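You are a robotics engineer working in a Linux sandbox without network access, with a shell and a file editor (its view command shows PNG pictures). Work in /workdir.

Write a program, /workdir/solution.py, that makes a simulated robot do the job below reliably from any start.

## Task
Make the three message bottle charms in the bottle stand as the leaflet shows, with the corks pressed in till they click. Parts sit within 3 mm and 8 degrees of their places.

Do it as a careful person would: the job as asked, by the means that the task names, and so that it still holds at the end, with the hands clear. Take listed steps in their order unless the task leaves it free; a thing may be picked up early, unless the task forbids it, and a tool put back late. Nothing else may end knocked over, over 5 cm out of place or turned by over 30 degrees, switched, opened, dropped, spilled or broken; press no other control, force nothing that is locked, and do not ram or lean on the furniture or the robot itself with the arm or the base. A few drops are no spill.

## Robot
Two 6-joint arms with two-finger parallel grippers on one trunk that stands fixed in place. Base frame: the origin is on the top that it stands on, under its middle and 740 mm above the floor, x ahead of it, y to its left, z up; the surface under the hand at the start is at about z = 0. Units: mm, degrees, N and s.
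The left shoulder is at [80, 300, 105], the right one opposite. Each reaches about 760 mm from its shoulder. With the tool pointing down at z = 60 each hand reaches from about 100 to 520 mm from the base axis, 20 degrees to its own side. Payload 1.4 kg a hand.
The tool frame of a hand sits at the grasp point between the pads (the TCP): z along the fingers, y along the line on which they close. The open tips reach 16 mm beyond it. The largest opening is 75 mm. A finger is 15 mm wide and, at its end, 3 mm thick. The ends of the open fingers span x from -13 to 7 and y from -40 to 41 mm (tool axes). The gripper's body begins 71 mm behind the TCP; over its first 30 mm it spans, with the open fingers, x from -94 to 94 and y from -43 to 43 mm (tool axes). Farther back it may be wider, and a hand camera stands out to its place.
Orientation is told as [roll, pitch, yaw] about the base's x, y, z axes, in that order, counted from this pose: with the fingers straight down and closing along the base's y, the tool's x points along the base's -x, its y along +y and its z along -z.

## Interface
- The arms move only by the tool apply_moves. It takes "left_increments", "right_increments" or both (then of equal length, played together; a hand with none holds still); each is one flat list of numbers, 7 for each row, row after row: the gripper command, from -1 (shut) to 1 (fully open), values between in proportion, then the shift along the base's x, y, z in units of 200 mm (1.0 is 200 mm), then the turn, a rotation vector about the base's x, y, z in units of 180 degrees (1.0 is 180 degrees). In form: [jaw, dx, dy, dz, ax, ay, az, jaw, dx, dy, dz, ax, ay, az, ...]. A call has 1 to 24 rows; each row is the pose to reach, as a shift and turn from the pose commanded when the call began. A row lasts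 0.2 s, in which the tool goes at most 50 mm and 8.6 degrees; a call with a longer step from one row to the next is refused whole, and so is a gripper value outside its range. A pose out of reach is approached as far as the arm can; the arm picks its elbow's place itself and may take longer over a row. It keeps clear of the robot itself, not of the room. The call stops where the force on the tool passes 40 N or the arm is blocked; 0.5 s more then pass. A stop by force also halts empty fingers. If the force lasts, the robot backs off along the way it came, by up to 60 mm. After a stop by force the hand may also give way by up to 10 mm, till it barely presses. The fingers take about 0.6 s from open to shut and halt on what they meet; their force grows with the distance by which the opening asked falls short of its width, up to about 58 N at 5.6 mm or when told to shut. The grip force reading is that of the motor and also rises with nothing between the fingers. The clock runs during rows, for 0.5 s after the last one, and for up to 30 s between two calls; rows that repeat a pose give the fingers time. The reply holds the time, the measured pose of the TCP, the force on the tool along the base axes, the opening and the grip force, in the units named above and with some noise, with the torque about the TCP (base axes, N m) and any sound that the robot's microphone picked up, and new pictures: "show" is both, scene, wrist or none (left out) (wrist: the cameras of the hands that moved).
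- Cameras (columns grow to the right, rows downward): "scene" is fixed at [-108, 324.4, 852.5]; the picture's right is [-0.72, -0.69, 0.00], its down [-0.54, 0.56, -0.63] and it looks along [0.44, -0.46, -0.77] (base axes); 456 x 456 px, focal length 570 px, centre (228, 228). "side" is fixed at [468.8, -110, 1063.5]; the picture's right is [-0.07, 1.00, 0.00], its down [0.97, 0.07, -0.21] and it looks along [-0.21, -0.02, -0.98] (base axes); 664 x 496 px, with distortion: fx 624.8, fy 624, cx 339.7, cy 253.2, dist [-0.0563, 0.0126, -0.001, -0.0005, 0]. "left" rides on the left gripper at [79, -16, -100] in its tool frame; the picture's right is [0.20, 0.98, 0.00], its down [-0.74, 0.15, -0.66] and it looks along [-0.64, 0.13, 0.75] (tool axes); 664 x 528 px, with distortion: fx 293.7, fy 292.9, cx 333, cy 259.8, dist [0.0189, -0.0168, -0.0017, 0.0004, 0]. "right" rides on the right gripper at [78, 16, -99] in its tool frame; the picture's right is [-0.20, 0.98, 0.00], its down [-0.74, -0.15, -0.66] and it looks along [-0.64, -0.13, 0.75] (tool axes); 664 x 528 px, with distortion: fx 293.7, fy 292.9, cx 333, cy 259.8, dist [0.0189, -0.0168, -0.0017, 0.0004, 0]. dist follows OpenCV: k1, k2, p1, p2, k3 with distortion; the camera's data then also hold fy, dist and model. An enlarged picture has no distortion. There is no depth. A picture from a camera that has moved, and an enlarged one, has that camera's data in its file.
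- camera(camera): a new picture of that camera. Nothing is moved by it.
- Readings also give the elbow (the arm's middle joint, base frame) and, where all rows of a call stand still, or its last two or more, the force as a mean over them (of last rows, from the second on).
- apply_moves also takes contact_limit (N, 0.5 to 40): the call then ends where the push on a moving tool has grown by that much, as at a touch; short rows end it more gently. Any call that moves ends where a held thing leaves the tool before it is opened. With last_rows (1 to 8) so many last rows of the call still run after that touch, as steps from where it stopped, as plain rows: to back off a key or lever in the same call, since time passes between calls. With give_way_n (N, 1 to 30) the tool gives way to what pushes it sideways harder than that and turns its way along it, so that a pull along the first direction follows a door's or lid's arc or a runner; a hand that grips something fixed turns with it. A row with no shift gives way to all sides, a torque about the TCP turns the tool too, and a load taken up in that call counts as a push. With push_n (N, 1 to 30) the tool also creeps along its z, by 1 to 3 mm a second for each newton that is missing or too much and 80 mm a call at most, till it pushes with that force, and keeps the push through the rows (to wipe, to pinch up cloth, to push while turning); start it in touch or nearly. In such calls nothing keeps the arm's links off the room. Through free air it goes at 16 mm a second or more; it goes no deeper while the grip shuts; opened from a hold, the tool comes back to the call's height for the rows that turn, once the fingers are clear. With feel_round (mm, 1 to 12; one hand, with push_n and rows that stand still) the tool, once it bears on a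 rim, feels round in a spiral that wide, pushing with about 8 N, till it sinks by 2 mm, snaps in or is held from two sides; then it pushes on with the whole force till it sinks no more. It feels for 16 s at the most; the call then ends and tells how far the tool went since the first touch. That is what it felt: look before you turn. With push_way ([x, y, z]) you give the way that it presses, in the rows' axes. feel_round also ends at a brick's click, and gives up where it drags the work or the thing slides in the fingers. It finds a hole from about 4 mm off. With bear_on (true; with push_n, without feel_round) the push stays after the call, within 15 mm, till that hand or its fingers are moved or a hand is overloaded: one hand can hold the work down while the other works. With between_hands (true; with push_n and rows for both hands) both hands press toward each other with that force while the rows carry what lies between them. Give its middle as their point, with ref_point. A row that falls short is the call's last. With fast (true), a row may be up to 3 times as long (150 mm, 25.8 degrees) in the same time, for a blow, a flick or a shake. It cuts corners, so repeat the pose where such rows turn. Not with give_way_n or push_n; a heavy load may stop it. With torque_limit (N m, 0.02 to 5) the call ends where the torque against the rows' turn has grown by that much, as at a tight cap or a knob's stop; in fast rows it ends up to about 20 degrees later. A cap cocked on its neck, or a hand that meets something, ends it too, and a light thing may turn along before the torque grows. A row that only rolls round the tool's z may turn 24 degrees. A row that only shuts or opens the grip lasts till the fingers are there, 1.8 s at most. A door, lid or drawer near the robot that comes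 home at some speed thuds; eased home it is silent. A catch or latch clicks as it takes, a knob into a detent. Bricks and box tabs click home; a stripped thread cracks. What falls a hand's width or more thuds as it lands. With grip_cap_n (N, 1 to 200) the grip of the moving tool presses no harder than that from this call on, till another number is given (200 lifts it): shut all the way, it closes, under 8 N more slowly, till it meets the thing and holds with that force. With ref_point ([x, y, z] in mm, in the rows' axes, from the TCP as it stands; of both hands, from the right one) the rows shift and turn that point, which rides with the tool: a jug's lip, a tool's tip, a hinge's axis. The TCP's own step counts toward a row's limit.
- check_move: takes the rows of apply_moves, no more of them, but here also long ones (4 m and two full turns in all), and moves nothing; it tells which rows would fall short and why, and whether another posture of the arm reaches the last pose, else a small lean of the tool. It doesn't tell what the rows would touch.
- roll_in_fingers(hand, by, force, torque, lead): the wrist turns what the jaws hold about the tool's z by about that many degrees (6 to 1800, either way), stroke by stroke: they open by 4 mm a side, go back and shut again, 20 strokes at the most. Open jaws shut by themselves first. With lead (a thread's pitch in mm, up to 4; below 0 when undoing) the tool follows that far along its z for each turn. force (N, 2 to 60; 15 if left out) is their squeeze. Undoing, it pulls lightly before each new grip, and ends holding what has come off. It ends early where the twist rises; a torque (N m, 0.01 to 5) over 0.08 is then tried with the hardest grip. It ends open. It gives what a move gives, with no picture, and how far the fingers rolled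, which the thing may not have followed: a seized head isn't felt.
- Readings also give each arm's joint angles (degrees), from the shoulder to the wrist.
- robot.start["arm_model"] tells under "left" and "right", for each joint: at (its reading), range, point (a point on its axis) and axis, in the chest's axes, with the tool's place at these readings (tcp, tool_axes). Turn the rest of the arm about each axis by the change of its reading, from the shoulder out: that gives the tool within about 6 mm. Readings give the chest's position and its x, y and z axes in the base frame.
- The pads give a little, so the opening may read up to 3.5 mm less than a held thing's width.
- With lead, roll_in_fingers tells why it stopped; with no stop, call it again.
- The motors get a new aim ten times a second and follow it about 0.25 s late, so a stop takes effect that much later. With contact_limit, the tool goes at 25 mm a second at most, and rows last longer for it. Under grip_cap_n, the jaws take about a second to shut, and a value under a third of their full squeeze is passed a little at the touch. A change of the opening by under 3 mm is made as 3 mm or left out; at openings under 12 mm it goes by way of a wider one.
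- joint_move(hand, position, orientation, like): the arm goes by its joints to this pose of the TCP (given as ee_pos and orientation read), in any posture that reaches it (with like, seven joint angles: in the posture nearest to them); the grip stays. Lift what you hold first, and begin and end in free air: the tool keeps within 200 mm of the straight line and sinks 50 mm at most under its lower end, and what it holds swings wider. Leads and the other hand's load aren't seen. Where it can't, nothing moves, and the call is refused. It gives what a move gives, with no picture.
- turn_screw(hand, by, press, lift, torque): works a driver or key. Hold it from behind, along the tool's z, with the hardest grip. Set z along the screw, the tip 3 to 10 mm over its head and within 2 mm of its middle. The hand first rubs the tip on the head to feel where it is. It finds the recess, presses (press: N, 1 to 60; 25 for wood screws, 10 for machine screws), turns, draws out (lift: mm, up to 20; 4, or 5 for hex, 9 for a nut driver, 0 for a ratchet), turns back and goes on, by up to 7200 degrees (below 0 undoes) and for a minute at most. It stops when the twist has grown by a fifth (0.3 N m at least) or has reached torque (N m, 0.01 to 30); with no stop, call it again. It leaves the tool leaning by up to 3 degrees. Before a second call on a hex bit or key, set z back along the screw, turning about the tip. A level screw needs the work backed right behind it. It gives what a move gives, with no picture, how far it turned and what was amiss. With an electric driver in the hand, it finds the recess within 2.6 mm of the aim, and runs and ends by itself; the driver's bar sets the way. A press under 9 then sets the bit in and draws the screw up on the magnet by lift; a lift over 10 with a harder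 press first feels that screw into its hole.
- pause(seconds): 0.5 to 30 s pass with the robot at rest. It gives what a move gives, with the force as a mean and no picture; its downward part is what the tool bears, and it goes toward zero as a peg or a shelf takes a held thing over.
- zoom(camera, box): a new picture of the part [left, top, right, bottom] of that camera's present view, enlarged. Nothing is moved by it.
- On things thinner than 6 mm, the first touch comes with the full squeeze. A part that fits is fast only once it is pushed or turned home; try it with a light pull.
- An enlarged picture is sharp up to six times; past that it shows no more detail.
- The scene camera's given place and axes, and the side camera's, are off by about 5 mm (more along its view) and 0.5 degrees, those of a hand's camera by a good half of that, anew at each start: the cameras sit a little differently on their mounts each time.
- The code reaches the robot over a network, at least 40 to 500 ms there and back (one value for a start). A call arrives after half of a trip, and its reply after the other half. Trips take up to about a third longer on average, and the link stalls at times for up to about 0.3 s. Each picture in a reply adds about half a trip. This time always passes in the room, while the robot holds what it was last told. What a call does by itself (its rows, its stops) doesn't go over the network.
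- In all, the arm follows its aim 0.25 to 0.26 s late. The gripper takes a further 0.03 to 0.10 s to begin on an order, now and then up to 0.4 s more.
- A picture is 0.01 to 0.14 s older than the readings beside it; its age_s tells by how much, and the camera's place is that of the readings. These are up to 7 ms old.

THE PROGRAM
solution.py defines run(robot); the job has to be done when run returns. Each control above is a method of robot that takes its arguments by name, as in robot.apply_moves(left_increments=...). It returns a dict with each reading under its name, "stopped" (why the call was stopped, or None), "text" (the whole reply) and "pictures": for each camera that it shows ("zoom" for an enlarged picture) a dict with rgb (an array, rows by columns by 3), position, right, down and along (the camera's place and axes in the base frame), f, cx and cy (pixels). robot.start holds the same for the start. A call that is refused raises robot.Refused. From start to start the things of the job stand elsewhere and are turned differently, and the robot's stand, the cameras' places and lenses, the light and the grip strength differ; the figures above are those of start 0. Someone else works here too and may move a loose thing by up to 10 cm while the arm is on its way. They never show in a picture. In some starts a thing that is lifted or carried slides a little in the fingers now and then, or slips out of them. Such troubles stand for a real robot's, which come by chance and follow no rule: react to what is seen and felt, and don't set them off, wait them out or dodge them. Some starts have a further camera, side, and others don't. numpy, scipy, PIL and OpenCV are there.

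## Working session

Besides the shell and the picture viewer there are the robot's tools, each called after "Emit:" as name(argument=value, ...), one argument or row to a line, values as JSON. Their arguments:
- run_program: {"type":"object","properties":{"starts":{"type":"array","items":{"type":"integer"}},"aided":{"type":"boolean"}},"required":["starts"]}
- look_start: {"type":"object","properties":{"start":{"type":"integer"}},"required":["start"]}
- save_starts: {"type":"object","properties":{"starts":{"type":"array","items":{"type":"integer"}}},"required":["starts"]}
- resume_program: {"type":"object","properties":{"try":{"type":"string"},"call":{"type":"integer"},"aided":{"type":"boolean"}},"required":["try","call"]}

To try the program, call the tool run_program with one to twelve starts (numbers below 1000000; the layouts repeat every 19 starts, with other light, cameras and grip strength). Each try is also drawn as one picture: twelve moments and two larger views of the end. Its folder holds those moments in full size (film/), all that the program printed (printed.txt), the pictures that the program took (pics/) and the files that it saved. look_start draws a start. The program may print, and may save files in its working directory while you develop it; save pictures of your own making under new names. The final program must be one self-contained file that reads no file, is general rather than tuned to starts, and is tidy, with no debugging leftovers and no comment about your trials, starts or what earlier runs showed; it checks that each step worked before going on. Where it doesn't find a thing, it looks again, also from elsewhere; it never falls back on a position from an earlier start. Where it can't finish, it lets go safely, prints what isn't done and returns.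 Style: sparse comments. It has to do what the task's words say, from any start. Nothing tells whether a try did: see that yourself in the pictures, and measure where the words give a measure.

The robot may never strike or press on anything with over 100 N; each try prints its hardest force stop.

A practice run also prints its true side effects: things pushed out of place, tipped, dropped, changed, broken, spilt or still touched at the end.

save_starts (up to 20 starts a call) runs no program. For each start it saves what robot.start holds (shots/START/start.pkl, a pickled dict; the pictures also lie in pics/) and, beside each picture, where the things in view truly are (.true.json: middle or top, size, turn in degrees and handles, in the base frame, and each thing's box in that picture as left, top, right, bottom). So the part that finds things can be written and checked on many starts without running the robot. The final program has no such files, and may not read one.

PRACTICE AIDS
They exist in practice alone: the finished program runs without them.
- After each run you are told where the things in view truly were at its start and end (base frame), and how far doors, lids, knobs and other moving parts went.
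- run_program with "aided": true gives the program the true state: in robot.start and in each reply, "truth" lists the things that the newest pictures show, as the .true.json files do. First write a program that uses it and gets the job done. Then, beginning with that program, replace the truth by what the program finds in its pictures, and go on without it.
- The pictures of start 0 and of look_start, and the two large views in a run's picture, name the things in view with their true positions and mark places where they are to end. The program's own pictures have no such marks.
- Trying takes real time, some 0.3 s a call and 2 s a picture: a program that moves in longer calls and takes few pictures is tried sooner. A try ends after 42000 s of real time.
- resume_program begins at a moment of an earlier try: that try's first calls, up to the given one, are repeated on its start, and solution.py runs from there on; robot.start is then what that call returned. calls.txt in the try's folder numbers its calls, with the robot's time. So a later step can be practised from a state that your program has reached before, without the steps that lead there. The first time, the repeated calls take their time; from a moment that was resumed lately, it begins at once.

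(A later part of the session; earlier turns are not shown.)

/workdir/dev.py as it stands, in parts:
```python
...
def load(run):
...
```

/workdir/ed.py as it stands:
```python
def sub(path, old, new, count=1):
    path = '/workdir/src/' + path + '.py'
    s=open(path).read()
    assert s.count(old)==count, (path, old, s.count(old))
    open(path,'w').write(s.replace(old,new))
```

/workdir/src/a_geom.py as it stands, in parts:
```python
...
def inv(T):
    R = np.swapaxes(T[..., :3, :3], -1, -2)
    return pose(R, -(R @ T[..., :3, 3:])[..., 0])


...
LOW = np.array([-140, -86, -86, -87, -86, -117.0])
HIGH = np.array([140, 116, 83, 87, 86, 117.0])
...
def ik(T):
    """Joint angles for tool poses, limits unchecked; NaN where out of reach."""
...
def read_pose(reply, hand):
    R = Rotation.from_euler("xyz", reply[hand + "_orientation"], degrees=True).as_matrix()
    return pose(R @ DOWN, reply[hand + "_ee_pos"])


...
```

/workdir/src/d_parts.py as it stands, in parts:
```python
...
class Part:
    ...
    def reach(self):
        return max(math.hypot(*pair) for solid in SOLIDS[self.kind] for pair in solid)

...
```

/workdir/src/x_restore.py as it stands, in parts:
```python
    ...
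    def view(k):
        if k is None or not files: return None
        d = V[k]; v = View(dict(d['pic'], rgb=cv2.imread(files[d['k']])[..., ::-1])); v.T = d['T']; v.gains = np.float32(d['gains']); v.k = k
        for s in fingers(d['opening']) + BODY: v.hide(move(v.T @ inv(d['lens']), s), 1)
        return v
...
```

```bash
cd /workdir; cat src/h_plan.py; cat src/x_dev.py src/x_exp.py src/x_restore.py; cat res.sh build.sh lg.sh
```

```text
# ---------------------------------------------------------------- choosing grasps

# With their costs: where along its axis a part is held, and where on the pads.
ALONG = {"bottle": {19: 0, 8: 5, -3: 9, -12: 14, -20: 22}, "cork": {0: 0}, "scroll": {10: 0, 0: 14}, "pearl": {0: 0}}
PADS = {(0, 8): 0, (0, 10): 1, (0, 12): 3, (2, 12): 5, (-2, 12): 5, (0, 13.5): 8, (3, 13): 10, (-3, 13): 10}
LEANS = (0, 10, 20, 30, 36, 40, 44, 48, 52, 56, 64, 76, 90, 104, 118, 132)
SPINS = turn(EZ, np.arange(0, 360, 7.5))
HOVER = 42.0
FABRIC_GAP = 22.0  # fingers that shut nearer to the fabric may catch it
# How high a part's middle ends above the mouth that it goes into.
SEATED = {"bottle": 29.0 + STAND_FLOOR - STAND_TOP, "pearl": -48.0, "scroll": -27.0, "cork": 6.0}

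Hold = collections.namedtuple("Hold", "cost tool opening fabric")
Target = collections.namedtuple("Target", "poses costs touched final")
Plan = collections.namedtuple("Plan", "cost arm pick target")


def above(tool, by):
    """Tool poses moved as nearly upward as the gap between the fingers allows."""
    across = tool[..., :3, 1]
    return shift(by * unit(EZ - across * across[..., 2:])) @ tool


def ease(q):
    """Degrees left to a joint limit or to the stretched arm."""
    return np.minimum(slack(q), np.nan_to_num(0.6 * (q[..., 2] + 70), nan=-99.0))


@functools.lru_cache(None)
def grasps(kind):
    """Ways to hold a part: (cost, angle between its axis and the fingers, its pose in the tool's frame)."""
    return [(dear + shallow, abs(lean), inv(pose(tool_frame(0, lean), EZ * along - tool_frame(0, lean) @ (x, 0, z))))
            for lean in sorted({*LEANS, *np.negative(LEANS)}, key=abs) for along, dear in ALONG[kind].items()
            for (x, z), shallow in PADS.items() if x == 0 or lean != 0]


def end_grasps():
    """Ways to pinch a lying part by its ends."""
    return [(20 + shallow, 90, pose(turn(EX, way), (x, 0, z - 2))) for way in (-90, 90)
            for (x, z), shallow in PADS.items()]


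def as_held(part, grasp):
    """A grasp as the pads square it up; a pearl has no axis of its own, so the tool's is taken."""
    axis = unit(grasp[:3, 2] * ((0, 1, 0) if abs(grasp[1, 2]) > 0.7 else (1, 0, 1)))
    return pose(DOWN if part.kind == "pearl" else along_axis(axis, grasp[:3, :3]), grasp[:3, 3] * (1, 0, 1))


class Planner(Watch):
    """Chooses how a part is taken and where it is put next."""

    def __init__(self, robot):
        super().__init__(robot)
        self.tried = []

    def holds(self, arm, tools, costs, openings, skip, below=np.inf):
        """Those of some tool poses that the arm reaches with room to spare, as (index, hold), cheapest first."""
        costs = costs + 0.4 * np.degrees(np.abs(np.arcsin(tools[:, 2, 1].clip(-1, 1))))
        index = np.flatnonzero((tools[:, 2, 2] < -0.3) & (np.abs(tools[:, 2, 1]) < 0.52) & (costs < below))
        tools = tools[index]
        q, hover = arm.joints_for(tools), arm.joints_for(above(tools, HOVER + 8))
        spare = np.minimum(ease(q), ease(hover) + 2)
        costs = costs[index] + 0.5 * np.maximum(15 - spare, 0) + 0.02 * np.abs(q[:, 3:] - (60, 0, 0)).sum(1)
        for tool in self.tried:
            costs = costs + 20 * ((norm(tools[:, :3, 3] - tool[:3, 3]) < 20)
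                                  & ((tools[:, :3, :3] * tool[:3, :3]).sum((1, 2)) > 2.85))
        if arm.held is not None:
            costs = costs + np.fmin(1.5 * np.abs(q - arm.joints_for(above(arm.tool, -HOVER))).max(1), 12)
        waiting = np.flatnonzero((spare > 3) & (costs < below))
        waiting, ready, size = waiting[np.argsort(costs[waiting])], [], 16
        while len(waiting) or ready:
            if ready and (not len(waiting) or ready[0][0] <= costs[waiting[0]]):
                total, k, *rest = heapq.heappop(ready)
                yield index[k], Hold(total, tools[k], *rest)
                continue
            chunk, waiting, size = waiting[:size], waiting[size:], min(2 * size, 256)
            chunk = chunk[self.room_for(arm, hover[chunk], openings[0], skip, fine=False) > 9]
            for extra, opening in enumerate(openings):
                rough = chunk[self.room_for(arm, q[chunk], opening, skip, fine=False) > 0.8]
                if len(rough):
                    room = self.room_for(arm, q[rough], opening, skip)
                    between = grid([-18, 7], np.array([-0.5, 0, 0.5]) * opening, [16])
                    swept = move(tools[rough], np.vstack([hand_points(round(opening), False), between]))
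                    fabric = self.cloth.distance(swept.reshape(-1, 3)).reshape(len(rough), -1).min(1)
                    totals = (costs[rough] + 4 * extra ** 2 + 2 * np.clip(5 - room, 0, 5) ** 1.7
                              + 4 * np.maximum(FABRIC_GAP - fabric, 0))
                    for n in np.flatnonzero((room > 0.8) & (totals < below)):
                        heapq.heappush(ready, (totals[n], rough[n], opening, fabric[n]))
                    chunk = np.setdiff1d(chunk, rough[room > 3.5])

    def putting(self, arm, part, grasp, target, below=np.inf):
        """The best hold in which a part reaches a target, or None."""
        openings, skip = np.minimum(part.width(grasp) + np.array([16, 8]), FULL_OPENING), [part, *target.touched]
        holds = self.holds(arm, target.poses @ inv(grasp), target.costs, openings, skip, below)
        return next((hold for _, hold in holds), None)

    def mouth(self, kind, slot):
        """The middle of the opening that a kind of part goes into."""
        if kind == "bottle":
            return move(self.estimate.place("stand"), (HOLES[slot], 0, STAND_TOP))
        return move(self.installed["bottle", slot].T, EZ * 29)

    def in_stand(self, part, grasp, slot, measured=False):
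        """The target at which a held part is let go in the stand, if this grasp allows one."""
        tips = move(inv(grasp), hand_points(round(2 * part.radius), False)[:, :3])
        tips = tips[norm(tips[:, :2]) < 26, 2].min()
        z = {"bottle": SEATED["bottle"], "pearl": 1.2 - tips, "scroll": max(2.0 - tips, -1.0),
             "cork": SEATED["cork"]}[part.kind]
        fits = {"bottle": tips > -13, "pearl": True, "scroll": z < 8,
                "cork": tips > (-5.6 if measured else -3.1) and angle(grasp[:3, 2], -EZ) < 9}[part.kind]
        askew = np.abs(wrap(heading(SPINS[:, :, 0]), 180)) * (measured and part.kind == "cork")
        poses = pose(self.estimate.place("stand")[:3, :3] @ SPINS, self.mouth(part.kind, slot) + EZ * z)
        touched = [other for other in self.parts if other.home == slot]
        return Target(poses, 40 * (askew > 1) + 0.3 * askew, touched, True) if fits else None

    def free_spots(self, part, size):
        """Level places in the right arm's easy reach with so much free room, and their costs."""
        right = self.arms["right"].base[:3, 3]
        pts = [grid(np.arange(160, 480, 24), np.arange(-640, 120, 24), [0])]
        if size < 15:
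            pts += [move(self.estimate.place("bottle board"), grid([-28, 28], [-50, 60], [0]))]
        pts = np.vstack(pts)
        pts = pts[np.abs(norm(pts - right) - 305) < 125]
        pts[:, 2] = self.ground(pts)
        ring = bearing(np.arange(0, 360, 30.0))
        level = np.all([self.ground(pts + r * d) == pts[:, 2] for d in ring for r in (size / 2, size)], axis=0)
        around = np.array([pts + (size + 8) * d + EZ * 8 for d in ring] + [pts + EZ * 8])
        pts = pts[level & (self.distance(around, [part], cloth=-10.0).min(0) > 7.5)]
        crowd = np.min([norm((pts - other.place)[:, :2]) - other.reach for other in self.parts if other is not part]
                       + [np.full(len(pts), 99)], axis=0)
        stand = box_distance(move(inv(self.estimate.place("stand")), pts), 0, 84, 30, 99)
        pits = np.min([norm((pts - mouth)[:, :2]) - radius for mouth, radius, _ in self.holes()], axis=0)
        keep = (crowd > 24) & (stand > 35) & (pits > size + 2)
        costs = (0.2 * np.maximum(50 - crowd, 0) + 0.01 * norm(pts - part.place)
                 + 0.01 * norm(pts - self.mouth("bottle", 1)) + 0.08 * np.maximum(norm(pts - right) - 380, 0))
        return pts[keep], costs[keep]

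    def put_aside(self, part, axis=EZ, drops=(0,)):
        """The target of all free spots for a part with its axis so, from which it may have to drop by some mm."""
        pts, costs = self.free_spots(part, 11 if axis is EZ else part.reach + 8)
        spins = SPINS[::2] @ along_axis(axis, np.eye(3) if axis is EZ else part.T[:3, :3])
        poses = [pose(spins, (pts + EZ * (part.depth(axis) + drop))[:, None]).reshape(-1, 4, 4) for drop in drops]
        costs = [np.repeat(costs + 3 * drop, len(spins)) for drop in drops]
        return Target(np.vstack(poses), np.concatenate(costs), [], False)

    def picks(self, arm, part, choice, costs, below=np.inf):
        """The number and the best hold of each grasp that has a cost and can be taken, cheapest first."""
        numbers, known = np.flatnonzero(np.isfinite(costs)), set()
        if len(numbers) and norm(part.place - arm.base[:3, 3]) < 720:
            tools = part.T @ pose(SPINS) @ inv(np.array([choice[k][2] for k in numbers]))[:, None]
            openings = part.width(choice[0][2]) + np.array([14, 8, 5])
            costs = np.repeat(costs[numbers], len(SPINS))
            for k, hold in self.holds(arm, tools.reshape(-1, 4, 4), costs, openings, [part], below):
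                if k // len(SPINS) not in known:
                    known.add(k // len(SPINS))
                    yield numbers[k // len(SPINS)], hold

    def direct(self, part, slot, stage, staged, below=np.inf):
        """The cheapest plan that ends in the stand, or upright at the stage, whose holds are kept in staged."""
        standing, best, ends = part.kind == "pearl" or part.axis[2] > 0.98, None, []
        for cost, lean, grasp in grasps(part.kind):
            end_on = part.kind == "bottle" and angle(grasp[:3, 2], self.arms["right"].mount[:3, 3] - grasp[:3, 3]) < 15
            cost, ways = cost + 0.15 * lean * standing + 8 * end_on, []
            if lean <= (40 if standing and part.kind != "pearl" else 56):
                home = self.in_stand(part, as_held(part, grasp), slot)
                ways = [(cost + 0.5 * max(lean - 15, 0), home)] * (home is not None) + [(cost + 30, stage)]
            ends.append(ways)
        for arm in self.arms.values():
            left = arm.hand == "left"
            prices = [[(cost + (43 if target.final else 3) * left, target) for cost, target in ways] for ways in ends]
            least = np.array([min([cost for cost, _ in ways], default=np.inf) for ways in prices])
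            for k, pick in self.picks(arm, part, grasps(part.kind), least, below):
                if pick.cost >= below:
                    break
                grasp = as_held(part, grasps(part.kind)[k][2])
                for cost, target in prices[k]:
                    cost += pick.cost - least[k]
                    if cost >= below:
                        continue
                    if target.final:
                        put = self.putting(arm, part, grasp, target, below - cost)
                    elif (arm.hand, k) in staged:
                        put = staged[arm.hand, k]
                    else:
                        put = staged[arm.hand, k] = self.putting(arm, part, grasp, target, 45)
                    if put is not None and cost + put.cost < below:
                        below = cost + put.cost
                        best = Plan(below, arm, pick, None if target.final else target)
        return best

    def plan(self, part, slot):
        """The next move for a part: on its way to the stand, unless it first has to be cleared of the fabric."""
        best = self.route(part, slot)
        if abs(part.axis[2]) < 0.5 and (best is None or best.pick.fabric < FABRIC_GAP - 4):
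            return self.clearing(part, -np.inf if best is None else best.pick.fabric + 4) or best
        return best

    def route(self, part, slot):
        """Straight into the stand if that is easy, else upright to a free spot, else laid down to point better."""
        stage, staged = self.put_aside(part), {}
        best = self.direct(part, slot, stage, staged)
        if part.kind == "pearl" or part.axis[2] > 0.98 or (best is not None and best.cost < 75):
            return best
        spare = None
        for choice in (grasps(part.kind), end_grasps()):
            below = np.inf if best is None else best.cost - 15
            for there, relay in self.relays(part, choice, below):
                here, part.T = part.T, there
                after = self.direct(part, slot, stage, staged, min(below - relay.cost, 75))
                part.T, spare = here, spare or relay
                if after is not None:
                    return relay._replace(cost=relay.cost + after.cost)
        return best or spare

    def easy_picks(self, part, choice, below):
        """The cheapest ways to take a lying part with either arm, as (hold, arm, grasp)."""
        costs = np.array([cost + 0.1 * abs(90 - lean) for cost, lean, _ in choice])
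        picks = [(pick, arm, choice[k][2]) for arm in self.arms.values()
                 for k, pick in itertools.islice(self.picks(arm, part, choice, costs, below), 12)]
        return sorted(picks, key=lambda row: row[0].cost)

    def relays(self, part, choice, below):
        """Poses in which a lying part can be laid down again, each with the plan for that."""
        picks = self.easy_picks(part, choice, min(below, 130))
        for there in self.lying_places(part) if picks else ():
            target = Target(there @ pose(SPINS), np.zeros(len(SPINS)), [], False)
            for pick, arm, grasp in picks:
                put = self.putting(arm, part, grasp, target, min(below - pick.cost, 30))
                if put is not None:
                    yield there, Plan(pick.cost + put.cost, arm, pick, target)
                    break

    def clearing(self, part, fabric):
        """A plan that only moves a part to a better place close by, with the fingers this far from the fabric."""
        for pick, arm, _ in self.easy_picks(part, grasps(part.kind), np.inf):
            if pick.fabric > fabric:
                grasp = inv(pick.tool) @ part.T
                target = self.close_by(part, grasp, 120)
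                if self.putting(arm, part, grasp, target) is not None:
                    return Plan(pick.cost, arm, pick, target)
        return None

    def close_by(self, part, grasp, most):
        """The target of free places within some distance, best off the fabric and toward the right arm."""
        along, right = move(inv(grasp), EZ * 12)[2], self.arms["right"].base[:3, 3]
        pivot, steps = move(part.T, EZ * along), grid(*[np.arange(-most, most + 1, 12.0)] * 2, [0])
        pts = pivot + steps[norm(steps) <= most]
        pts[:, 2] = self.ground(pts) + part.radius
        poses = pose(SPINS[::2] @ along_axis(EX, part.T[:3, :3]), pts[:, None]).reshape(-1, 4, 4) @ shift(-along * EZ)
        spine = move(poses, np.outer(np.linspace(-1, 1, 5), EZ * (part.reach - part.radius)))
        room = self.distance(spine + 12 * EZ, [part], cloth=99.0).min(1) - part.radius
        level = np.all([np.isclose(self.ground(spine + (part.radius + 4) * d), spine[..., 2] - part.radius)
                        for d in bearing(np.arange(0, 360, 45.0))], axis=(0, 2))
        fabric = np.maximum(50 - self.cloth.distance(spine.reshape(-1, 3)), 0).reshape(-1, 5)
        away = poses[:, :3, 3] - right
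        costs = (fabric.mean(1) + fabric[:, 0 if along > 0 else -1] + 2 * np.maximum(11 - room, 0)
                 + 0.1 * np.maximum(norm(away) - 380, 0)
                 + 0.15 * np.abs(wrap(heading(poses[:, :3, 2]) - heading(away), 180)))
        keep = level & (room > 5)
        return Target(poses[keep], costs[keep], [], False)

    def lying_places(self, part):
        """Poses in which a part may be laid down to be stood up from there."""
        pts, costs = self.free_spots(part, part.reach + 8)
        chosen = []
        for point in pts[np.argsort(costs + 0.05 * np.abs(pts[:, 1] + 60) - 0.5 * pts[:, 2])]:
            if len(chosen) < 5 and all(norm(point - other) > 45 for other in chosen):
                chosen.append(point)
        for yaw in (0, 45, -45, 90, -90, 135, -135, 180):
            for point in chosen:
                axis = bearing(heading(self.arms["right"].base[:3, 3] - point) + yaw)
                yield pose(along_axis(axis), point + EZ * part.depth(axis))


import pickle, time, traceback
np.set_printoptions(precision=2, suppress=True, linewidth=200)
DEV = dict(views=[], robot=None, n=0, k=-1, things=[], fits=[], t0=time.time())
LOGF = open('log.txt', 'w')
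def say(*a):
    print('[%d %ds]' % (DEV['n'], time.time() - DEV['t0']), *a, file=LOGF, flush=True)
def note_truth(truth):
    if isinstance(truth, dict): truth = truth.get('things') or sum([v.get('things', v) if isinstance(v, dict) else v for v in truth.values()], [])
    DEV['truth'] = truth
    for t in truth:
        many = t['name'] in ('charm bottle', 'cork stopper')
        DEV['things'] = [o for o in DEV['things'] if o['name'] != t['name'] or (many and norm(np.subtract(o['centre'], t['centre'])) > 15)] + [t]
class Spy:
    def __init__(s, robot):
        s._r = robot; s.start = robot.start; s.Refused = robot.Refused
        if robot.start.get('truth'): note_truth(robot.start['truth'])
    def __getattr__(s, name):
        f = getattr(s._r, name)
        def call(**kw):
            r = f(**kw); DEV['n'] += 1
            if r.get('pictures'): DEV['pic'] = list(r['pictures'].values())[0]; DEV['k'] += len(r['pictures'])
            if r.get('truth'): note_truth(r['truth'])
            if r.get('stopped'): say('STOP', r['stopped'])
            for l in r['text'].split('\n'):
                if l.split(':')[0].split('_')[0] not in ('clock', 'left', 'right', 'chest position', 'chest axes') and name not in ('camera', 'zoom') and l.strip() and 'joints allow' not in l: say('TEXT', l[:300])
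            return r
        return call
def keep(view, arm, tag):
    view.k = len(DEV['views'])
    DEV['views'].append(dict(n=DEV['n'], k=DEV['k'], things=list(DEV['things']), leaflet=DEV.get('leaflet'), tag=tag, hand=arm.hand, pic={k: v for k, v in DEV['pic'].items() if k != 'rgb'}, T=view.T.copy(), lens=arm.lens,
        opening=arm.opening, places=arm.estimate.places(), truth=DEV.get('truth'), q=arm.q.copy(), tool=arm.tool, gains=view.gains, grasp=arm.grasp.copy() if arm.held else None))
def after(cls, name):
    def wrap_(g):
        f = getattr(cls, name)
        def h(*a, **k):
            t = time.time(); r = f(*a, **k); DEV['dt'] = time.time() - t; g(r, *a, **k); return r
        setattr(cls, name, h)
    return wrap_
_look = Cell.look
def look(self, arm):
    before = arm.tool @ arm.lens; DEV['leaflet'] = self.leaflet; DEV['cell'] = self
    v = _look(self, arm); keep(v, arm, 'wide')
    say('look', 'v%d' % v.k, arm.hand, arm.q.round(), [m[:2] for m in v.matched], *(['ASTRAY', self.astray] if self.astray else []), 'inno', np.array(gap(before, v.T)))
    return v
Cell.look = look
@after(Arm, 'enlarge')
def _(v, self, *a, **k): keep(v, self, 'zoom')
def true_of(part, T):
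    cell = DEV['cell']; word = {'cork': 'stopper'}.get(part.kind, part.kind)
    ts = [t for t in DEV.get('truth') or [] if t['name'].endswith(word) and t['name'].startswith(part.colour or '')]
    if not ts: return ''
    G = gauge(cell); t = min(ts, key=lambda t: norm(move(G, t['centre']) - T[:3, 3]))
    return 'err %s tilt %.0f/%s' % ((T[:3, 3] - move(G, t['centre'])).round(1), angle(T[:3, 2], EZ), t['tilt'])
def gauge(cell):
    A = []; B = []
    for t in DEV['things']:
        for n in RACKS:
            if n.split()[0] in t['name'] and n.split()[-1] in t['name'] and (n == 'stand') == ('stand' in t['name']):
                A.append(t['centre'][:2]); B.append(cell.estimate[n][:2])
    if not A: return np.eye(4)
    A, B = np.array(A), np.array(B); a, b = A - A.mean(0), B - B.mean(0)
    th = np.degrees(np.arctan2((a[:, 0] * b[:, 1] - a[:, 1] * b[:, 0]).sum(), (a * b).sum()))
    return flat(*B.mean(0), th) @ flat(*-A.mean(0), 0)
def fitted(tag, part, view, T, text):
    DEV['fits'].append(dict(tag=tag, kind=part.kind, colour=part.colour, view=view.k, T=T.copy(), text=text, n=DEV['n']))
    say(tag, 'f%d' % (len(DEV['fits']) - 1), part, T[:3, 3].round(1), T[:3, 2].round(2), text, true_of(part, T))
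@after(Part, 'plausible')
def _(r, part, view, T, quality): fitted('seen' if r else 'NOT', part, view, T, 'q%.2f c%.2f m%.3f k%.1f' % (quality, *part.colouring(view, T), part.marks(view, T)))
@after(Watch, 'follow_up')
def _(r, self, part, view, *a, **k): fitted('follow' if r else 'NOFOLLOW', part, view, part.T, '')
@after(Watch, 'gauge')
def _(r, self, arm, view): fitted('gauge', arm.held, view, arm.held.T, 'q%.2f at %s ax %s' % (r, arm.grasp[:3, 3].round(1), arm.grasp[:3, 2].round(2)))
@after(Watch, 'seat')
def _(r, self, part): say('   seated', part.place.round(1), true_of(part, part.T))
@after(Arm, 'line')
def _(r, arm, T, step=15.0, **k): say('  line', arm.hand, 'left', (arm.tool[:3, 3] - T[:3, 3]).round(2), '%.2f' % gap(arm.tool, T)[1], 'F', arm.force.round(1), 'w', arm.opening)
@after(Arm, 'wiggle')
def _(r, arm, T): say('  WIGGLE', arm.hand, 'left', (arm.tool[:3, 3] - T[:3, 3]).round(2), 'F', arm.force.round(1))
@after(Arm, 'set_opening')
def _(r, arm, mm, *a, **k): say('  jaw', mm, k, arm.opening, arm.reply[arm.hand + '_grasp_force'])
@after(Part, 'eyelet')
def _(r, part, view): say('  eyelet', heading(r[0][:3, 0]).round(1), '%.2f' % r[1])
@after(Arm, 'push')
def _(r, arm, n): say('  push', n, 'F', arm.force.round(1), 'z %.1f' % arm.tool[2, 3], 'snapped' if arm.snapped else '')
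@after(Arm, 'ease_off')
def _(r, arm): say('  eased', 'F', arm.force.round(1), 'z %.1f' % arm.tool[2, 3])
_check = Arm.check_command
def check_command(arm):
    d = arm.command[:3, 3] - read_pose(arm.reply, arm.hand)[:3, 3]
    if norm(d) > 4 or arm.crept: say('  command off', d.round(1))
    _check(arm)
Arm.check_command = check_command
@after(Job, 'peer')
def _(v, self, slot): say('PEER', slot, 'v%d' % v.k, 'slant %.0f' % angle(v.eye - self.mouth('bottle', slot), EZ), sorted(k for k, s in self.installed if s == slot))
def attempt(self, step, *a):
    name = step.__name__ + ' ' + ' '.join(str(getattr(x, 'hand', x)) for x in a)
    try:
        self.free_hands()
        if step.__name__ in ('install', 'align'): snapshot(self, 's%d' % DEV['n']); say('BEGIN', name, 'clock', max(arm.reply['clock'] for arm in self.arms.values()))
        step(*a)
    except Trouble as e:
        say('TROUBLE', name, e); snapshot(self, 't%d' % DEV['n']); DEV['troubles'] = DEV.get('troubles', 0) + 1
        if DEV['troubles'] < 7: print('T%d' % DEV['n'], name, e)
        if DEV['troubles'] > 12: finish(); raise SystemExit
    except Exception:
        say('CRASH', traceback.format_exc()); print('CRASH', name)
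        DEV['crashes'] = DEV.get('crashes', 0) + 1
        if DEV['crashes'] > 2: finish(); raise SystemExit
    if step.__name__ == 'install': finish()
Job.attempt = attempt
_plan = Planner.plan
def plan(self, part, slot):
    t = time.time(); p = _plan(self, part, slot)
    if True:
        if p is None: say('PLAN', part, 'NONE'); snapshot(self, 'noplan%d' % DEV['n'])
        else:
            g = inv(p.pick.tool) @ part.T
            say('PLAN', part, part.place.round(), part.axis.round(2), p.arm.hand, 'home' if p.target is None else 'up' if p.target.poses[0][2, 2] > .9 else 'relay', 'cost %.0f' % p.cost, 'at', g[:3, 3].round(1), 'lean %.0f' % np.degrees(np.arctan2(-g[0, 2], -g[2, 2])), 'open', p.pick.opening, 'fab %.0f' % p.pick.fabric, '%.0fs' % (time.time() - t))
    return p
Planner.plan = plan
@after(Hands, 'lift')
def _(r, self, arm, part, hold):
    if hold.fabric < 44: say('LIFT', 'alone' if r else 'CAUGHT'); print('fabric', round(hold.fabric), r)
def snapshot(cell, name):
    parts = [dict(p.__dict__, view=p.view.k if p.view is not None else None) for p in cell.parts]
    pickle.dump(dict(parts=parts, x=cell.estimate.x, P=cell.estimate.P, leaflet=cell.leaflet, pro=cell.cloth.pro.astype(np.int16), con=cell.cloth.con.astype(np.int16), n=DEV['n'], aligned=cell.aligned, tried=cell.tried, last_seen=cell.last_seen, held={h: cell.parts.index(a.held) if a.held in cell.parts else None for h, a in cell.arms.items()},
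        arms={h: {k: v for k, v in a.__dict__.items() if k not in ('robot', 'estimate', 'held', 'reply')} for h, a in cell.arms.items()}), open(name + '.pkl', 'wb'))
def finish():
    pickle.dump(DEV['views'], open('views.pkl', 'wb')); pickle.dump(DEV['fits'], open('fits.pkl', 'wb'))

_run = run
def run(robot):
    try: _run(Spy(robot))
    finally: say('END'); finish()

def restore(folder, name, robot=None):
    import pickle, glob, os
    S = pickle.load(open(f'{folder}/{name}.pkl', 'rb'))
    V = pickle.load(open(f'{folder}/views.pkl', 'rb'))
    files = [f for f in sorted(glob.glob(f'{folder}/pics/*.png')) if not os.path.basename(f).startswith('000')]
    def view(k):
        if k is None or not files: return None
        d = V[k]; v = View(dict(d['pic'], rgb=cv2.imread(files[d['k']])[..., ::-1])); v.T = d['T']; v.gains = np.float32(d['gains']); v.k = k
        for s in fingers(d['opening']) + BODY: v.hide(move(v.T @ inv(d['lens']), s), 1)
        return v
    class R: start = pickle.load(open('/workdir/shots/1/start.pkl', 'rb'))
    cell = Job(R); cell.robot = robot
    cell.estimate.x, cell.estimate.P, cell.estimate.known = S['x'], S['P'], set(RACKS)
    cell.leaflet = S['leaflet']; cell.cloth.pro, cell.cloth.con = S['pro'].astype(float), S['con'].astype(float)
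    for d in S['parts']:
        p = Part(d['kind'], d['colour'], d['T']); p.__dict__.update(d); p.view = view(d['view']); cell.parts.append(p)
        if p.home is not None: cell.installed[p.kind, p.home] = p
    for h, a in cell.arms.items():
        a.__dict__.update(S['arms'][h]); a.robot = robot
        a.reply = dict(R.start, **{h + '_gripper_width': (a.jaw + 1) * 37.5})
        if S.get('held', {}).get(h) is not None: a.held = cell.parts[S['held'][h]]
    cell.tried = S.get('tried', []); cell.n = S['n']; cell.aligned = S.get('aligned', set()); cell.last_seen = S.get('last_seen', {})
    return cell
#!/bin/bash
# res.sh run snapshot "python statement on cell"
cat > /workdir/src/x_res.py <<F

def run(robot):
    robot=Spy(robot); DEV['n']=${2:1}
    try:
        cell=restore('/workdir/runs/$1','$2',robot); DEV['cell']=cell
        DEV['things']=pickle.load(open('/workdir/runs/$1/views.pkl','rb'))[25]['things']
        for h,a in cell.arms.items(): a.reply=dict(a.reply,**robot.start)
        $3
        say('DONE')
    except Exception:
        say(traceback.format_exc()); print('CRASH')
    finish()
F
cd /workdir; ./build.sh x_dev x_restore $4 x_res
#!/bin/bash
# usage: build.sh [extra src names]
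cd /workdir; cat src/[a-w]_*.py $(for n in "$@"; do echo src/$n.py; done) > solution.py; python3 -m py_compile solution.py
#!/bin/bash
# lg.sh run from to [grep -v pattern]: log lines between two call numbers
awk -v a=$2 -v b=$3 '{n=substr($1,2)+0; if (n>=a && n<=b) print}' /workdir/runs/$1/log.txt | grep -v -E "${4:-zzzz}" | sed -E 's/ [0-9]+s\]/]/; s/\[ +/[/g; s/ +/ /g; s/\. / /g; s/\.\]/]/g' | cut -c1-${5:-170}
```

```bash
cd /workdir; ls runs | tail -40; cat runs/034_start112/printed.txt; sed -n 110,130p runs/034_start112/calls.txt | cut -c1-400
```

```text
030_start88
030_start89
030_start90
030_start91
030_start92
030_start93
030_start94
031_start89
031_start90
031_start91
031_start94
031_start95
031_start96
032_start90
033_start100
033_start101
033_start102
033_start103
033_start104
033_start105
033_start106
033_start107
033_start108
033_start109
033_start110
033_start111
034_start112
034_start113
034_start114
034_start115
034_start116
034_start117
034_start118
034_start127
034_start128
034_start146
034_start147
034_start165
035_start112
036_start112
Mishap: the left arm was stopped: stopped in row 6 (left hand): the held thing left the tool; the commanded pose is now the measured one.
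Mishap: the left arm was stopped: the pose is out of reach.
Mishap: cannot convert float NaN to integer.
Mishap: cannot convert float NaN to integer.
Mishap: cannot convert float NaN to integer.
Mishap: cannot convert float NaN to integer.
Mishap: cannot convert float NaN to integer.
Mishap: cannot convert float NaN to integer.
Mishap: cannot convert float NaN to integer.
Mishap: cannot convert float NaN to integer.
Mishap: cannot convert float NaN to integer.
Mishap: cannot convert float NaN to integer.
Mishap: cannot convert float NaN to integer.
Mishap: cannot convert float NaN to integer.
Mishap: cannot convert float NaN to integer.
Mishap: cannot convert float NaN to integer.
Mishap: cannot convert float NaN to integer.
Mishap: cannot convert float NaN to integer.
Mishap: cannot convert float NaN to integer.
Mishap: cannot convert float NaN to integer.
Mishap: cannot convert float NaN to integer.
Mishap: cannot convert float NaN to integer.
Not done: the left charm lacks its pearl, scroll, cork.
Not done: the middle charm lacks its bottle, pearl, scroll, cork.
Not done: the right charm lacks its bottle, pearl, scroll, cork.
110 199.8 s apply_moves
111 201.1 s apply_moves
112 205.7 s apply_moves
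113 205.8 s camera
114 206.1 s zoom
115 207.7 s apply_moves
116 208.9 s apply_moves
117 210.0 s apply_moves
118 211.0 s apply_moves
119 212.4 s apply_moves
120 214.3 s apply_moves
121 216.7 s apply_moves
```

```bash
cd /workdir; for r in 035_start112 036_start112; do echo == $r; ls runs/$r | head; cat runs/$r/printed.txt | cut -c1-900; done; cmp solution.py bak/final1.py && echo same; cat ed.py; cat src/g_sight.py
```

```text
== 035_start112
calls.txt
film
film.png
printed.txt
solution.py
clock: 216.7
left_ee_pos: [528.5, -45.9, 233.8]
left_orientation: [-21.0, -45.6, -6.3]
left_ft_force: [-0.4, 1.4, -1.3]
left_wrist_torque: [0.01, 0.02, 0.02]
left_gripper_width: 18.4
left_grasp_force: 32.6
left_joint angles: [35.1, 50.5, 0.0, 17.0, 63.3, 90.3, 19.6]
left_elbow: [243.0, 171.1, 272.9]
left hand out of reach, approached as far as the arm can: row 7 (row 7: the arm can't take that pose from this posture; short by 21.0 mm and 4.0 degrees)
right_ee_pos: [261.6, -297.6, 427.7]
right_orientation: [1.0, -63.1, -0.9]
right_ft_force: [-0.1, -0.4, 0.7]
right_wrist_torque: [0.01, -0.02, 0.01]
right_gripper_width: 35.9
right_grasp_force: 0.0
right_joint angles: [1.3, -25.1, 0.0, 62.1, 80.0, 91.0, 1.0]
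right_elbow: [-32.1, -302.0, 344.0]
left joints allow a turn about the tool's z of: [0.0, -10.0]
chest position: [-0.1, -0.0, 104.9]
chest axes: [[1.0, 0.0, 0.0], [0.0, 1.0, 0.0], [0.0, 0.0, 1.0]]
== 036_start112
calls.txt
film
film.png
printed.txt
solution.py
clock: 214.3
left_ee_pos: [508.6, -34.1, 58.2]
left_orientation: [-15.0, -25.3, 9.4]
left_ft_force: [0.5, 0.6, -1.6]
left_wrist_torque: [0.01, 0.0, 0.01]
left_gripper_width: 18.4
left_grasp_force: 32.6
left_joint angles: [35.6, 49.6, 0.0, 51.7, 50.2, 96.3, 40.1]
left_elbow: [240.0, 171.1, 275.9]
right_ee_pos: [261.6, -297.6, 427.7]
right_orientation: [1.0, -63.1, -0.9]
right_ft_force: [-0.1, -0.4, 0.7]
right_wrist_torque: [0.01, -0.02, 0.01]
right_gripper_width: 35.9
right_grasp_force: 0.0
right_joint angles: [1.3, -25.1, 0.0, 62.1, 80.0, 91.0, 1.0]
right_elbow: [-32.1, -302.0, 344.0]
left joints allow a turn about the tool's z of: [160.0, -70.0]
chest position: [-0.1, -0.0, 104.9]
chest axes: [[1.0, 0.0, 0.0], [0.0, 1.0, 0.0], [0.0, 0.0, 1.0]]
same
def sub(path, old, new, count=1):
    path = '/workdir/src/' + path + '.py'
    s=open(path).read()
    assert s.count(old)==count, (path, old, s.count(old))
    open(path,'w').write(s.replace(old,new))


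# ---------------------------------------------------------------- keeping track of parts

COUNTS = {"bottle": 3, "cork": 3, **{colour: 1 for colour in CHROMA}}
LEVELS = (STAND_TOP, 20.0, 18.0, FELT_Z, 0.0)
FLOORS = (STAND_FLOOR, BOARD[2])


def new_part(look):
    kind = "pearl" if look in PEARLS else "scroll" if look in CHROMA else look
    return Part(kind, look if look in CHROMA else None, np.eye(4))


def off_ray(view, point, other):
    """Distance of a point from the line of sight to another."""
    return norm(np.cross(unit(other - view.eye), point - view.eye))


class Watch(Cell):
    """Finds the loose parts and keeps their poses up to date."""

    def __init__(self, robot):
        super().__init__(robot)
        self.rejected, self.last_seen, self.installed = [], {}, {}

    def missing(self):
        return [look for look, count in COUNTS.items() if sum(part.look == look for part in self.parts) < count]

    def look(self, arm):
        """A wide picture; the parts, and the pictures of them, keep their places beside the nearest fixture."""
        before = self.estimate.places()
        view = super().look(arm)
        for part in self.parts:
            nearest = min(before, key=lambda name: norm(part.place - before[name][:3, 3]))
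            name = nearest if part.home is None else "stand"
            change = self.estimate.place(name) @ inv(before[name])
            if part.home is not None or norm(move(change, part.place) - part.place) < 12:
                part.T = change @ part.T
                if part.view is not None:
                    part.view.T = change @ part.view.T
        return view

    @staticmethod
    def zoom(arm, wide, *balls):
        """An enlarged picture that holds some balls, each given as (middle, radius)."""
        ring = bearing(np.arange(0, 360, 30.0))
        return arm.enlarge(wide, np.vstack([point + half * ring @ along_axis(point - wide.eye).T
                                            for point, half in balls]))

    def resting(self, part, view, point, axis, along=0.0):
        """The pose of a part that rests on something, with one point of its axis in the line of sight to a point."""
        ray = unit(point - view.eye)
        for level in LEVELS:
            place = view.eye + ray * (level + part.depth(axis) + along * axis[2] - view.eye[2]) / ray[2] - along * axis
            if self.ground(place) > level - 0.6:
                break
        return pose(along_axis(axis), place)

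    def holes(self):
        """The mouth, radius and floor height of every hole."""
        return [(move(place, (x, y, top)), radius, STAND_FLOOR if name == "stand" else BOARD[2])
                for name, place in self.estimate.places().items()
                for y, _, _, top, xs, radius in RACKS[name] for x in xs]

    def seat(self, part):
        """Uses that a part stands or lies on a level face, where its fitted pose agrees with that."""
        def impose(k, error, doubt):
            gain = part.P @ k / (k @ part.P @ k + doubt ** 2)
            part.T, part.P = shifted(part.T, gain * error), part.P - np.outer(gain, k @ part.P)

        under = self.ground(move(part.T, np.outer([-0.7, 0, 0.7, -1.2, 1.2], EZ * part.reach)))
        slope_allowed = 0.2 if part.kind == "bottle" and np.ptp(under) < 1 else 0.09
        upright, lying = abs(part.axis[2]) > 0.993, abs(part.axis[2]) < slope_allowed and np.ptp(under[:3]) < 1
        if upright:
            for k in (0, 1):
                impose(np.eye(6)[3 + k], np.degrees(np.cross(part.axis, EZ * np.sign(part.axis[2]))[k]), 0.05)
        elif lying:
            impose(np.r_[0, 0, 0, unit(np.cross(EZ, part.axis))], np.degrees(part.axis[2]), 0.3)
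        pts = move(part.T, part.points())
        low = pts[pts[:, 2] < pts[:, 2].min() + 1.0].mean(0)
        low[2] = part.place[2] - part.depth(part.axis)
        doubt = part.P[:3, 2] / (part.P[2, 2] + 0.25 ** 2)
        errors = [level - low[2] for level in {*LEVELS, *FLOORS, *self.supports(part, low)}
                  if np.isclose(self.supports(part, low + doubt * (level - low[2])), level).any()]
        error = min(errors, key=abs, default=-99)
        afloat = 6.0 if part.kind == "bottle" and (upright or lying) else 1.5
        if -afloat - 3 * math.sqrt(part.P[2, 2]) < error < 1.5 + 5 * math.sqrt(part.P[2, 2]):
            impose(np.eye(6)[2], error, 0.25)

    def supports(self, part, low):
        """The heights that a part's lowest point may have at some place."""
        heights = list(self.ground(low + grid([-3, 3], [-3, 3], [0])))
        for mouth, radius, floor in self.holes():
            if norm((low - mouth)[:2]) < 6 and part.axis[2] > 0.99:
                heights += [floor] if radius > part.radius else [mouth[2] - 8] * (part.kind == "cork")
        return heights

    def identify(self, arm, wide, look, point, direction):
        """Takes an enlarged picture of a spotted place; gives the part that is there, if any."""
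        part = new_part(look)
        if direction is EZ:
            poses = [self.resting(part, wide, point, EZ, 29.0)]
        else:
            across = None if direction is None else np.cross(direction, point - wide.eye)
            poses = [self.resting(part, wide, point, axis) for axis in part.axes(across)]
        reach = 18 if part.kind == "bottle" and direction is not EZ else 8
        scores, places = part.slide(wide, poses, reach)
        if scores.max() < 0.25:
            return None
        view = self.zoom(arm, wide, (places[scores.argmax()], part.reach + 18))
        quality, part.T, part.P = part.locate(view, poses, reach, spread(5, 8))
        if not part.plausible(view, part.T, quality) or any(other.distance(part.place) < 0 for other in self.parts):
            return None
        part.score, part.view = quality, view
        self.seat(part)
        return part

    def scan(self, arm, wide, middle, half):
        """Adds the parts that a wide picture shows round a point and that are not known yet."""
        self.cloth.carve(wide)
        holes = [mouth for mouth, _, _ in self.holes()]
        for strength, look, point, direction in spot(wide, COUNTS, middle, half):
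            wanted = look in self.missing()
            known = [part for part in self.parts if part.look == look or part.home is not None or not wanted]
            line = point + unit(wide.eye - point) * np.arange(-25, 90, 4.0)[:, None]
            misses = sum(look == name and norm(point - at) < 12 for name, at in self.rejected)
            if (any(part.distance(line).min() < 5 for part in known) or self.behind_leaflet(point) > 3
                    or (look == "cork" and min(off_ray(wide, hole, point) for hole in holes) < 9)
                    or (not wanted and strength < (0.62 if look == "cork" else 0.48))
                    or misses >= (3 if wanted else 1)):
                continue
            part = self.identify(arm, wide, look, point, direction)
            if part is None:
                self.rejected.append((look, point))
            else:
                self.parts.append(part)

    def survey(self, wanted, near=None):
        """Looks over the table, beginning near a point, till the wanted parts are found."""
        stand = self.estimate.place("stand")
        stops = [("right", (300, 40)), ("right", (120, 100)), ("right", (-100, 100)), ("left", (-200, 60)),
                 ("left", (-380, 130)), ("right", (420, 120)), ("right", (380, -40)), ("right", (150, -60)),
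                 ("right", (0, 170)), ("right", (-120, -60)), ("left", (-380, -30)), ("left", (-250, 200))]
        stops = [(self.arms[hand], move(stand, (*at, 0))) for hand, at in stops]
        if near is not None:
            stops = [(self.nearest_arm(near), near * (1, 1, 0))] + sorted(stops, key=lambda stop: norm(stop[1] - near))
        for k, (arm, target) in enumerate(stops * 2):
            if not set(wanted) & set(self.missing()) and (near is not None or k >= 5):
                return
            wide = self.look_at(arm, target, 330 if k < len(stops) else 270, slant=30 if k < len(stops) else 12)
            if wide is not None:
                self.scan(arm, wide, wide.eye, 420)

    def nearest_arm(self, point):
        return min(self.arms.values(), key=lambda arm: norm(point - arm.base[:3, 3]) + 60 * arm.side)

    def inspect(self, part):
        """Fits a part afresh in a close picture, together with its last one; forgets it if it isn't there."""
        across = None if part.view is None else part.place - part.view.eye
        for slant in (28, 42, 12):
            for arm in (self.nearest_arm(part.place), self.other(self.nearest_arm(part.place))):
                wide = self.look_at(arm, part.place, 200, slant=slant, across=across)
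                if wide is not None:
                    break
            else:
                continue
            view = self.zoom(arm, wide, (part.place, part.reach + 16))
            axes = part.axes()
            if part.kind == "bottle":
                axes = axes[(np.abs(axes @ part.axis) > 0.92) | (axes[:, 2] == 1)]
            poses = [part.T] + [pose(along_axis(axis, part.T[:3, :3]), part.place) for axis in axes]
            quality, T, P = part.locate(view, poses, 9, spread(5, 8), part.view)
            if part.plausible(view, T, quality):
                part.T, part.P, part.score, part.view, part.sure = T, P, quality, view, True
                self.seat(part)
                twins = [other for other in self.parts if other is not part and other.distance(part.place) < 0]
                if any(other.home is not None for other in twins):
                    break
                self.parts = [other for other in self.parts if other not in twins]
                self.scan(arm, wide, part.place, 130)
                return True
            if quality < 0.35 and slant != 28:
                break
        self.forget(part)
        return False

    def weed(self):
        """Where more parts of a sort are known than there are, takes a closer look at the least clear ones."""
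        for look, count in COUNTS.items():
            for _ in range(4):
                alike = [part for part in self.parts if part.look == look]
                doubtful = [part for part in alike if not part.sure and part.home is None]
                if len(alike) > count and doubtful:
                    self.inspect(min(doubtful, key=lambda part: part.score))

    def forget(self, part):
        self.parts = [other for other in self.parts if other is not part]
        self.rejected, self.last_seen[part.look] = [], part.place

    def follow_up(self, part, view, reach=5):
        """Corrects a part's pose by one more picture; tells whether it is still there."""
        start = pose(part.T[:3, :3], part.slide(view, [part.T], reach)[1][0])
        share, T, P = part.fit(view, part.T, part.P + spread(0.8, 1.0), start)
        quality = (share + part.agreement(view, T)) / 2
        if quality < 0.4:
            return False
        part.T, part.P, part.view = T, P, view
        return True

    def gauge(self, arm, view):
        """Measures how the held part sits between the fingers: as it was taken, unless it has clearly slid."""
        part, tool = arm.held, view.T @ inv(arm.lens)
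        pad, axes, part.shaded = shift((0, 0, 10)), np.kron(np.eye(2), tool[:3, :3]), True
        turns = [0] if part.kind == "pearl" else [0, *np.arange(-90, -1, 6.0), *np.arange(6, 91, 6.0)]
        poses = [tool @ pad @ pose(turn(EY, a)) @ inv(pad) @ arm.taken for a in turns]
        scores, places = part.slide(view, poses, 9)
        likely = dict.fromkeys([0, *np.argsort(0.002 * np.abs(turns) - part.evidence(view, poses, scores))[:3]])
        fits = []
        for slid, k in [(False, 0)] + [(True, k) for k in likely]:
            start = pose(poses[k][:3, :3], places[k]) if slid else poses[0]
            mm = max(0.7, norm(start[:3, 3] - poses[k][:3, 3]))
            pitch = 3.0 if k or part.kind == "bottle" else 0.2
            share, T, _ = part.fit(view, poses[k], axes @ spread((mm, 0.6, mm), (0.6, pitch, 0.6)) @ axes.T, start)
            quality = (share + part.agreement(view, T)) / 2
            toll = 0.03 * slid + 0.04 * (k > 0) + 0.0015 * angle(T[:3, 2], poses[0][:3, 2])
            fits.append((part.evidence(view, [T], [quality])[0] - toll, quality, slid, T))
        part.shaded = False
        _, quality, slid, T = max(fits, key=lambda fit: fit[0])
        if quality < 0.3:
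            raise Trouble(f"the {part} does not show in the fingers")
        part.T, arm.grasp = T, inv(tool) @ T
        if slid:
            arm.taken = arm.grasp
        return quality
```

```bash
cd /workdir; python3 - <<'E'
import json,glob,pickle
s=pickle.load(open('shots/1/start.pkl','rb'))
print(json.dumps(s['arm_model']['left'],indent=0)[:2500].replace('\n',' '))
E
df -h . | tail -1
```

```text
{ "at": [ 0.33, 25.75, 0.0, 76.39, 79.2, 89.82, 0.39 ], "range": [ [ -148.0, 173.0 ], [ -88.0, 118.0 ], [ 0.0, 0.0 ], [ 2.0, 175.0 ], [ -88.0, 88.0 ], [ 2.0, 178.0 ], [ -118.0, 118.0 ] ], "point": [ [ 60.0, 300.0, -40.9 ], [ 80.0, 299.9, 0.0 ], [ 80.0, 299.9, 0.0 ], [ 194.7, 299.2, 237.8 ], [ 446.8, 297.8, 245.0 ], [ 484.6, 297.6, 170.1 ], [ 444.3, 297.7, 135.7 ] ], "axis": [ [ 0.0, 0.0, -1.0 ], [ 0.0057, 1.0, 0.0 ], [ 0.0, 0.0, 0.0 ], [ 0.0057, 1.0, 0.0 ], [ 0.0057, 1.0, 0.0 ], [ 0.9997, -0.0057, -0.0234 ], [ 0.0234, 0.003, 0.9997 ] ], "slides": [ false, false, false, false, false, false, false ], "tcp": [ 397.2, 297.3, 5.8 ], "tool_axes": [ [ -0.9997, -0.001, 0.0234 ], [ -0.0011, 1.0, -0.003 ], [ -0.0234, -0.003, -0.9997 ] ] }
/dev/vda        252G  6.0G   76G   8% /
```

```bash
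cd /workdir; python3 - <<'E'
from ed import sub
sub('a_geom','LOW = np.array([-140, -86, -86, -87, -86, -117.0])','LOW = np.array([-140, -86, -69, -87, -86, -117.0])')
sub('a_geom','''def ik(T):
    """Joint angles for tool poses, limits unchecked; NaN where out of reach."""''','''def ik(T, reached=False):
    """Joint angles for tool poses, limits unchecked; NaN where out of reach, unless the arm is known to be there."""''')
sub('a_geom','''    d = np.where((d > 110) & (d < upper + fore - 0.5), d, np.nan)
''','''    d = np.minimum(d, upper + fore - 0.01) if reached else np.where((d > 110) & (d < upper + fore - 0.5), d, np.nan)
''')
sub('e_arm','''        self.q = ik(inv(self.base) @ self.command)
''','''        self.q = self.aim
''')
sub('e_arm','''        self.arrive(ik(inv(self.base) @ read_pose(reply, self.hand)))

    def arrive(self, q):
        if np.isfinite(q).all():
            self.lash = float(np.clip(self.lash + (q[0] - self.q[0]) / 0.08, -1, 1))
            self.travelled += np.abs(q - self.q).max()
            self.q = q
''','''        self.arrive(self.joints_at(read_pose(reply, self.hand)))

    def arrive(self, q):
        self.lash = float(np.clip(self.lash + (q[0] - self.q[0]) / 0.08, -1, 1))
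        self.travelled += np.abs(q - self.q).max()
        self.q = q
''')
sub('e_arm','''        return ik(inv(self.base) @ self.command)
''','''        return self.joints_at(self.command)
''')
sub('e_arm','''        q = ik(inv(self.base) @ view.told @ inv(self.mount))
''','''        q = self.joints_at(view.told @ inv(self.mount))
''')
sub('e_arm','''    def joints_for(self, T):
''','''    def joints_at(self, reading):
        return ik(inv(self.base) @ reading, reached=True)

    def joints_for(self, T):
''')
sub('f_cell','''        start, skip = arm.aim, [arm.held]
''','''        start, skip = np.clip(arm.aim, LOW + 0.1, HIGH - 0.1), [arm.held]
''')
E
grep -n "ik(" src/*.py | grep -v x_; cat fake.py | head -50
```

```text
src/a_geom.py:145:def ik(T, reached=False):
src/e_arm.py:87:        return ik(inv(self.base) @ reading, reached=True)
src/e_arm.py:92:        q = ik(inv(self.foot(errors)) @ T @ inv(nudge(errors[ERROR["drift"]])))
# a kinematic stand-in for the robot, to catch slips in the code before a real try
import pickle,sys,os,time
os.makedirs('/tmp/fk',exist_ok=True); src=open('/workdir/solution.py').read(); st=pickle.load(open('/workdir/shots/1/start.pkl','rb')); os.chdir('/tmp/fk')
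exec(src)
class Fake:
    Refused=KeyError
    def __init__(s): s.start=st; s.r=dict(st); s.T={h:read_pose(st,h) for h in('left','right')}; s.M={h:inv(s.T[h])@View(st['pictures'][h]).told for h in s.T}
    def apply_moves(s,**kw):
        for h in s.T:
            if h+'_increments' in kw:
                rows=np.reshape(kw[h+'_increments'],(-1,7)); assert len(rows)<=24 and np.isfinite(rows).all()
                P=[s.T[h]]+[pose(rot(r[4:]*180)@s.T[h][:3,:3],s.T[h][:3,3]+r[1:4]*200) for r in rows]
                assert all(a<=50 and b<=8.6 for a,b in map(gap,P,P[1:]))
                s.T[h]=P[-1]; s.r[h+'_ee_pos']=list(P[-1][:3,3]); s.r[h+'_orientation']=Rotation.from_matrix(P[-1][:3,:3]@DOWN).as_euler('xyz',degrees=True); s.r[h+'_gripper_width']=(rows[-1,0]+1)*37.5
        return dict(s.r,pictures={})
    def camera(s,camera):
        p=dict(st['pictures'][camera]); C=s.T[camera]@s.M[camera]; p.update(position=C[:3,3],right=C[:3,0],down=C[:3,1],along=C[:3,2]); return dict(text='',stopped=None,pictures={camera:p})
    def zoom(s,camera,box): return dict(text='',stopped=None,pictures={'zoom':s.camera(camera)['pictures'][camera]})
t=time.time(); run(Fake()); print(open('log.txt').read()[-3000:],time.time()-t)
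```

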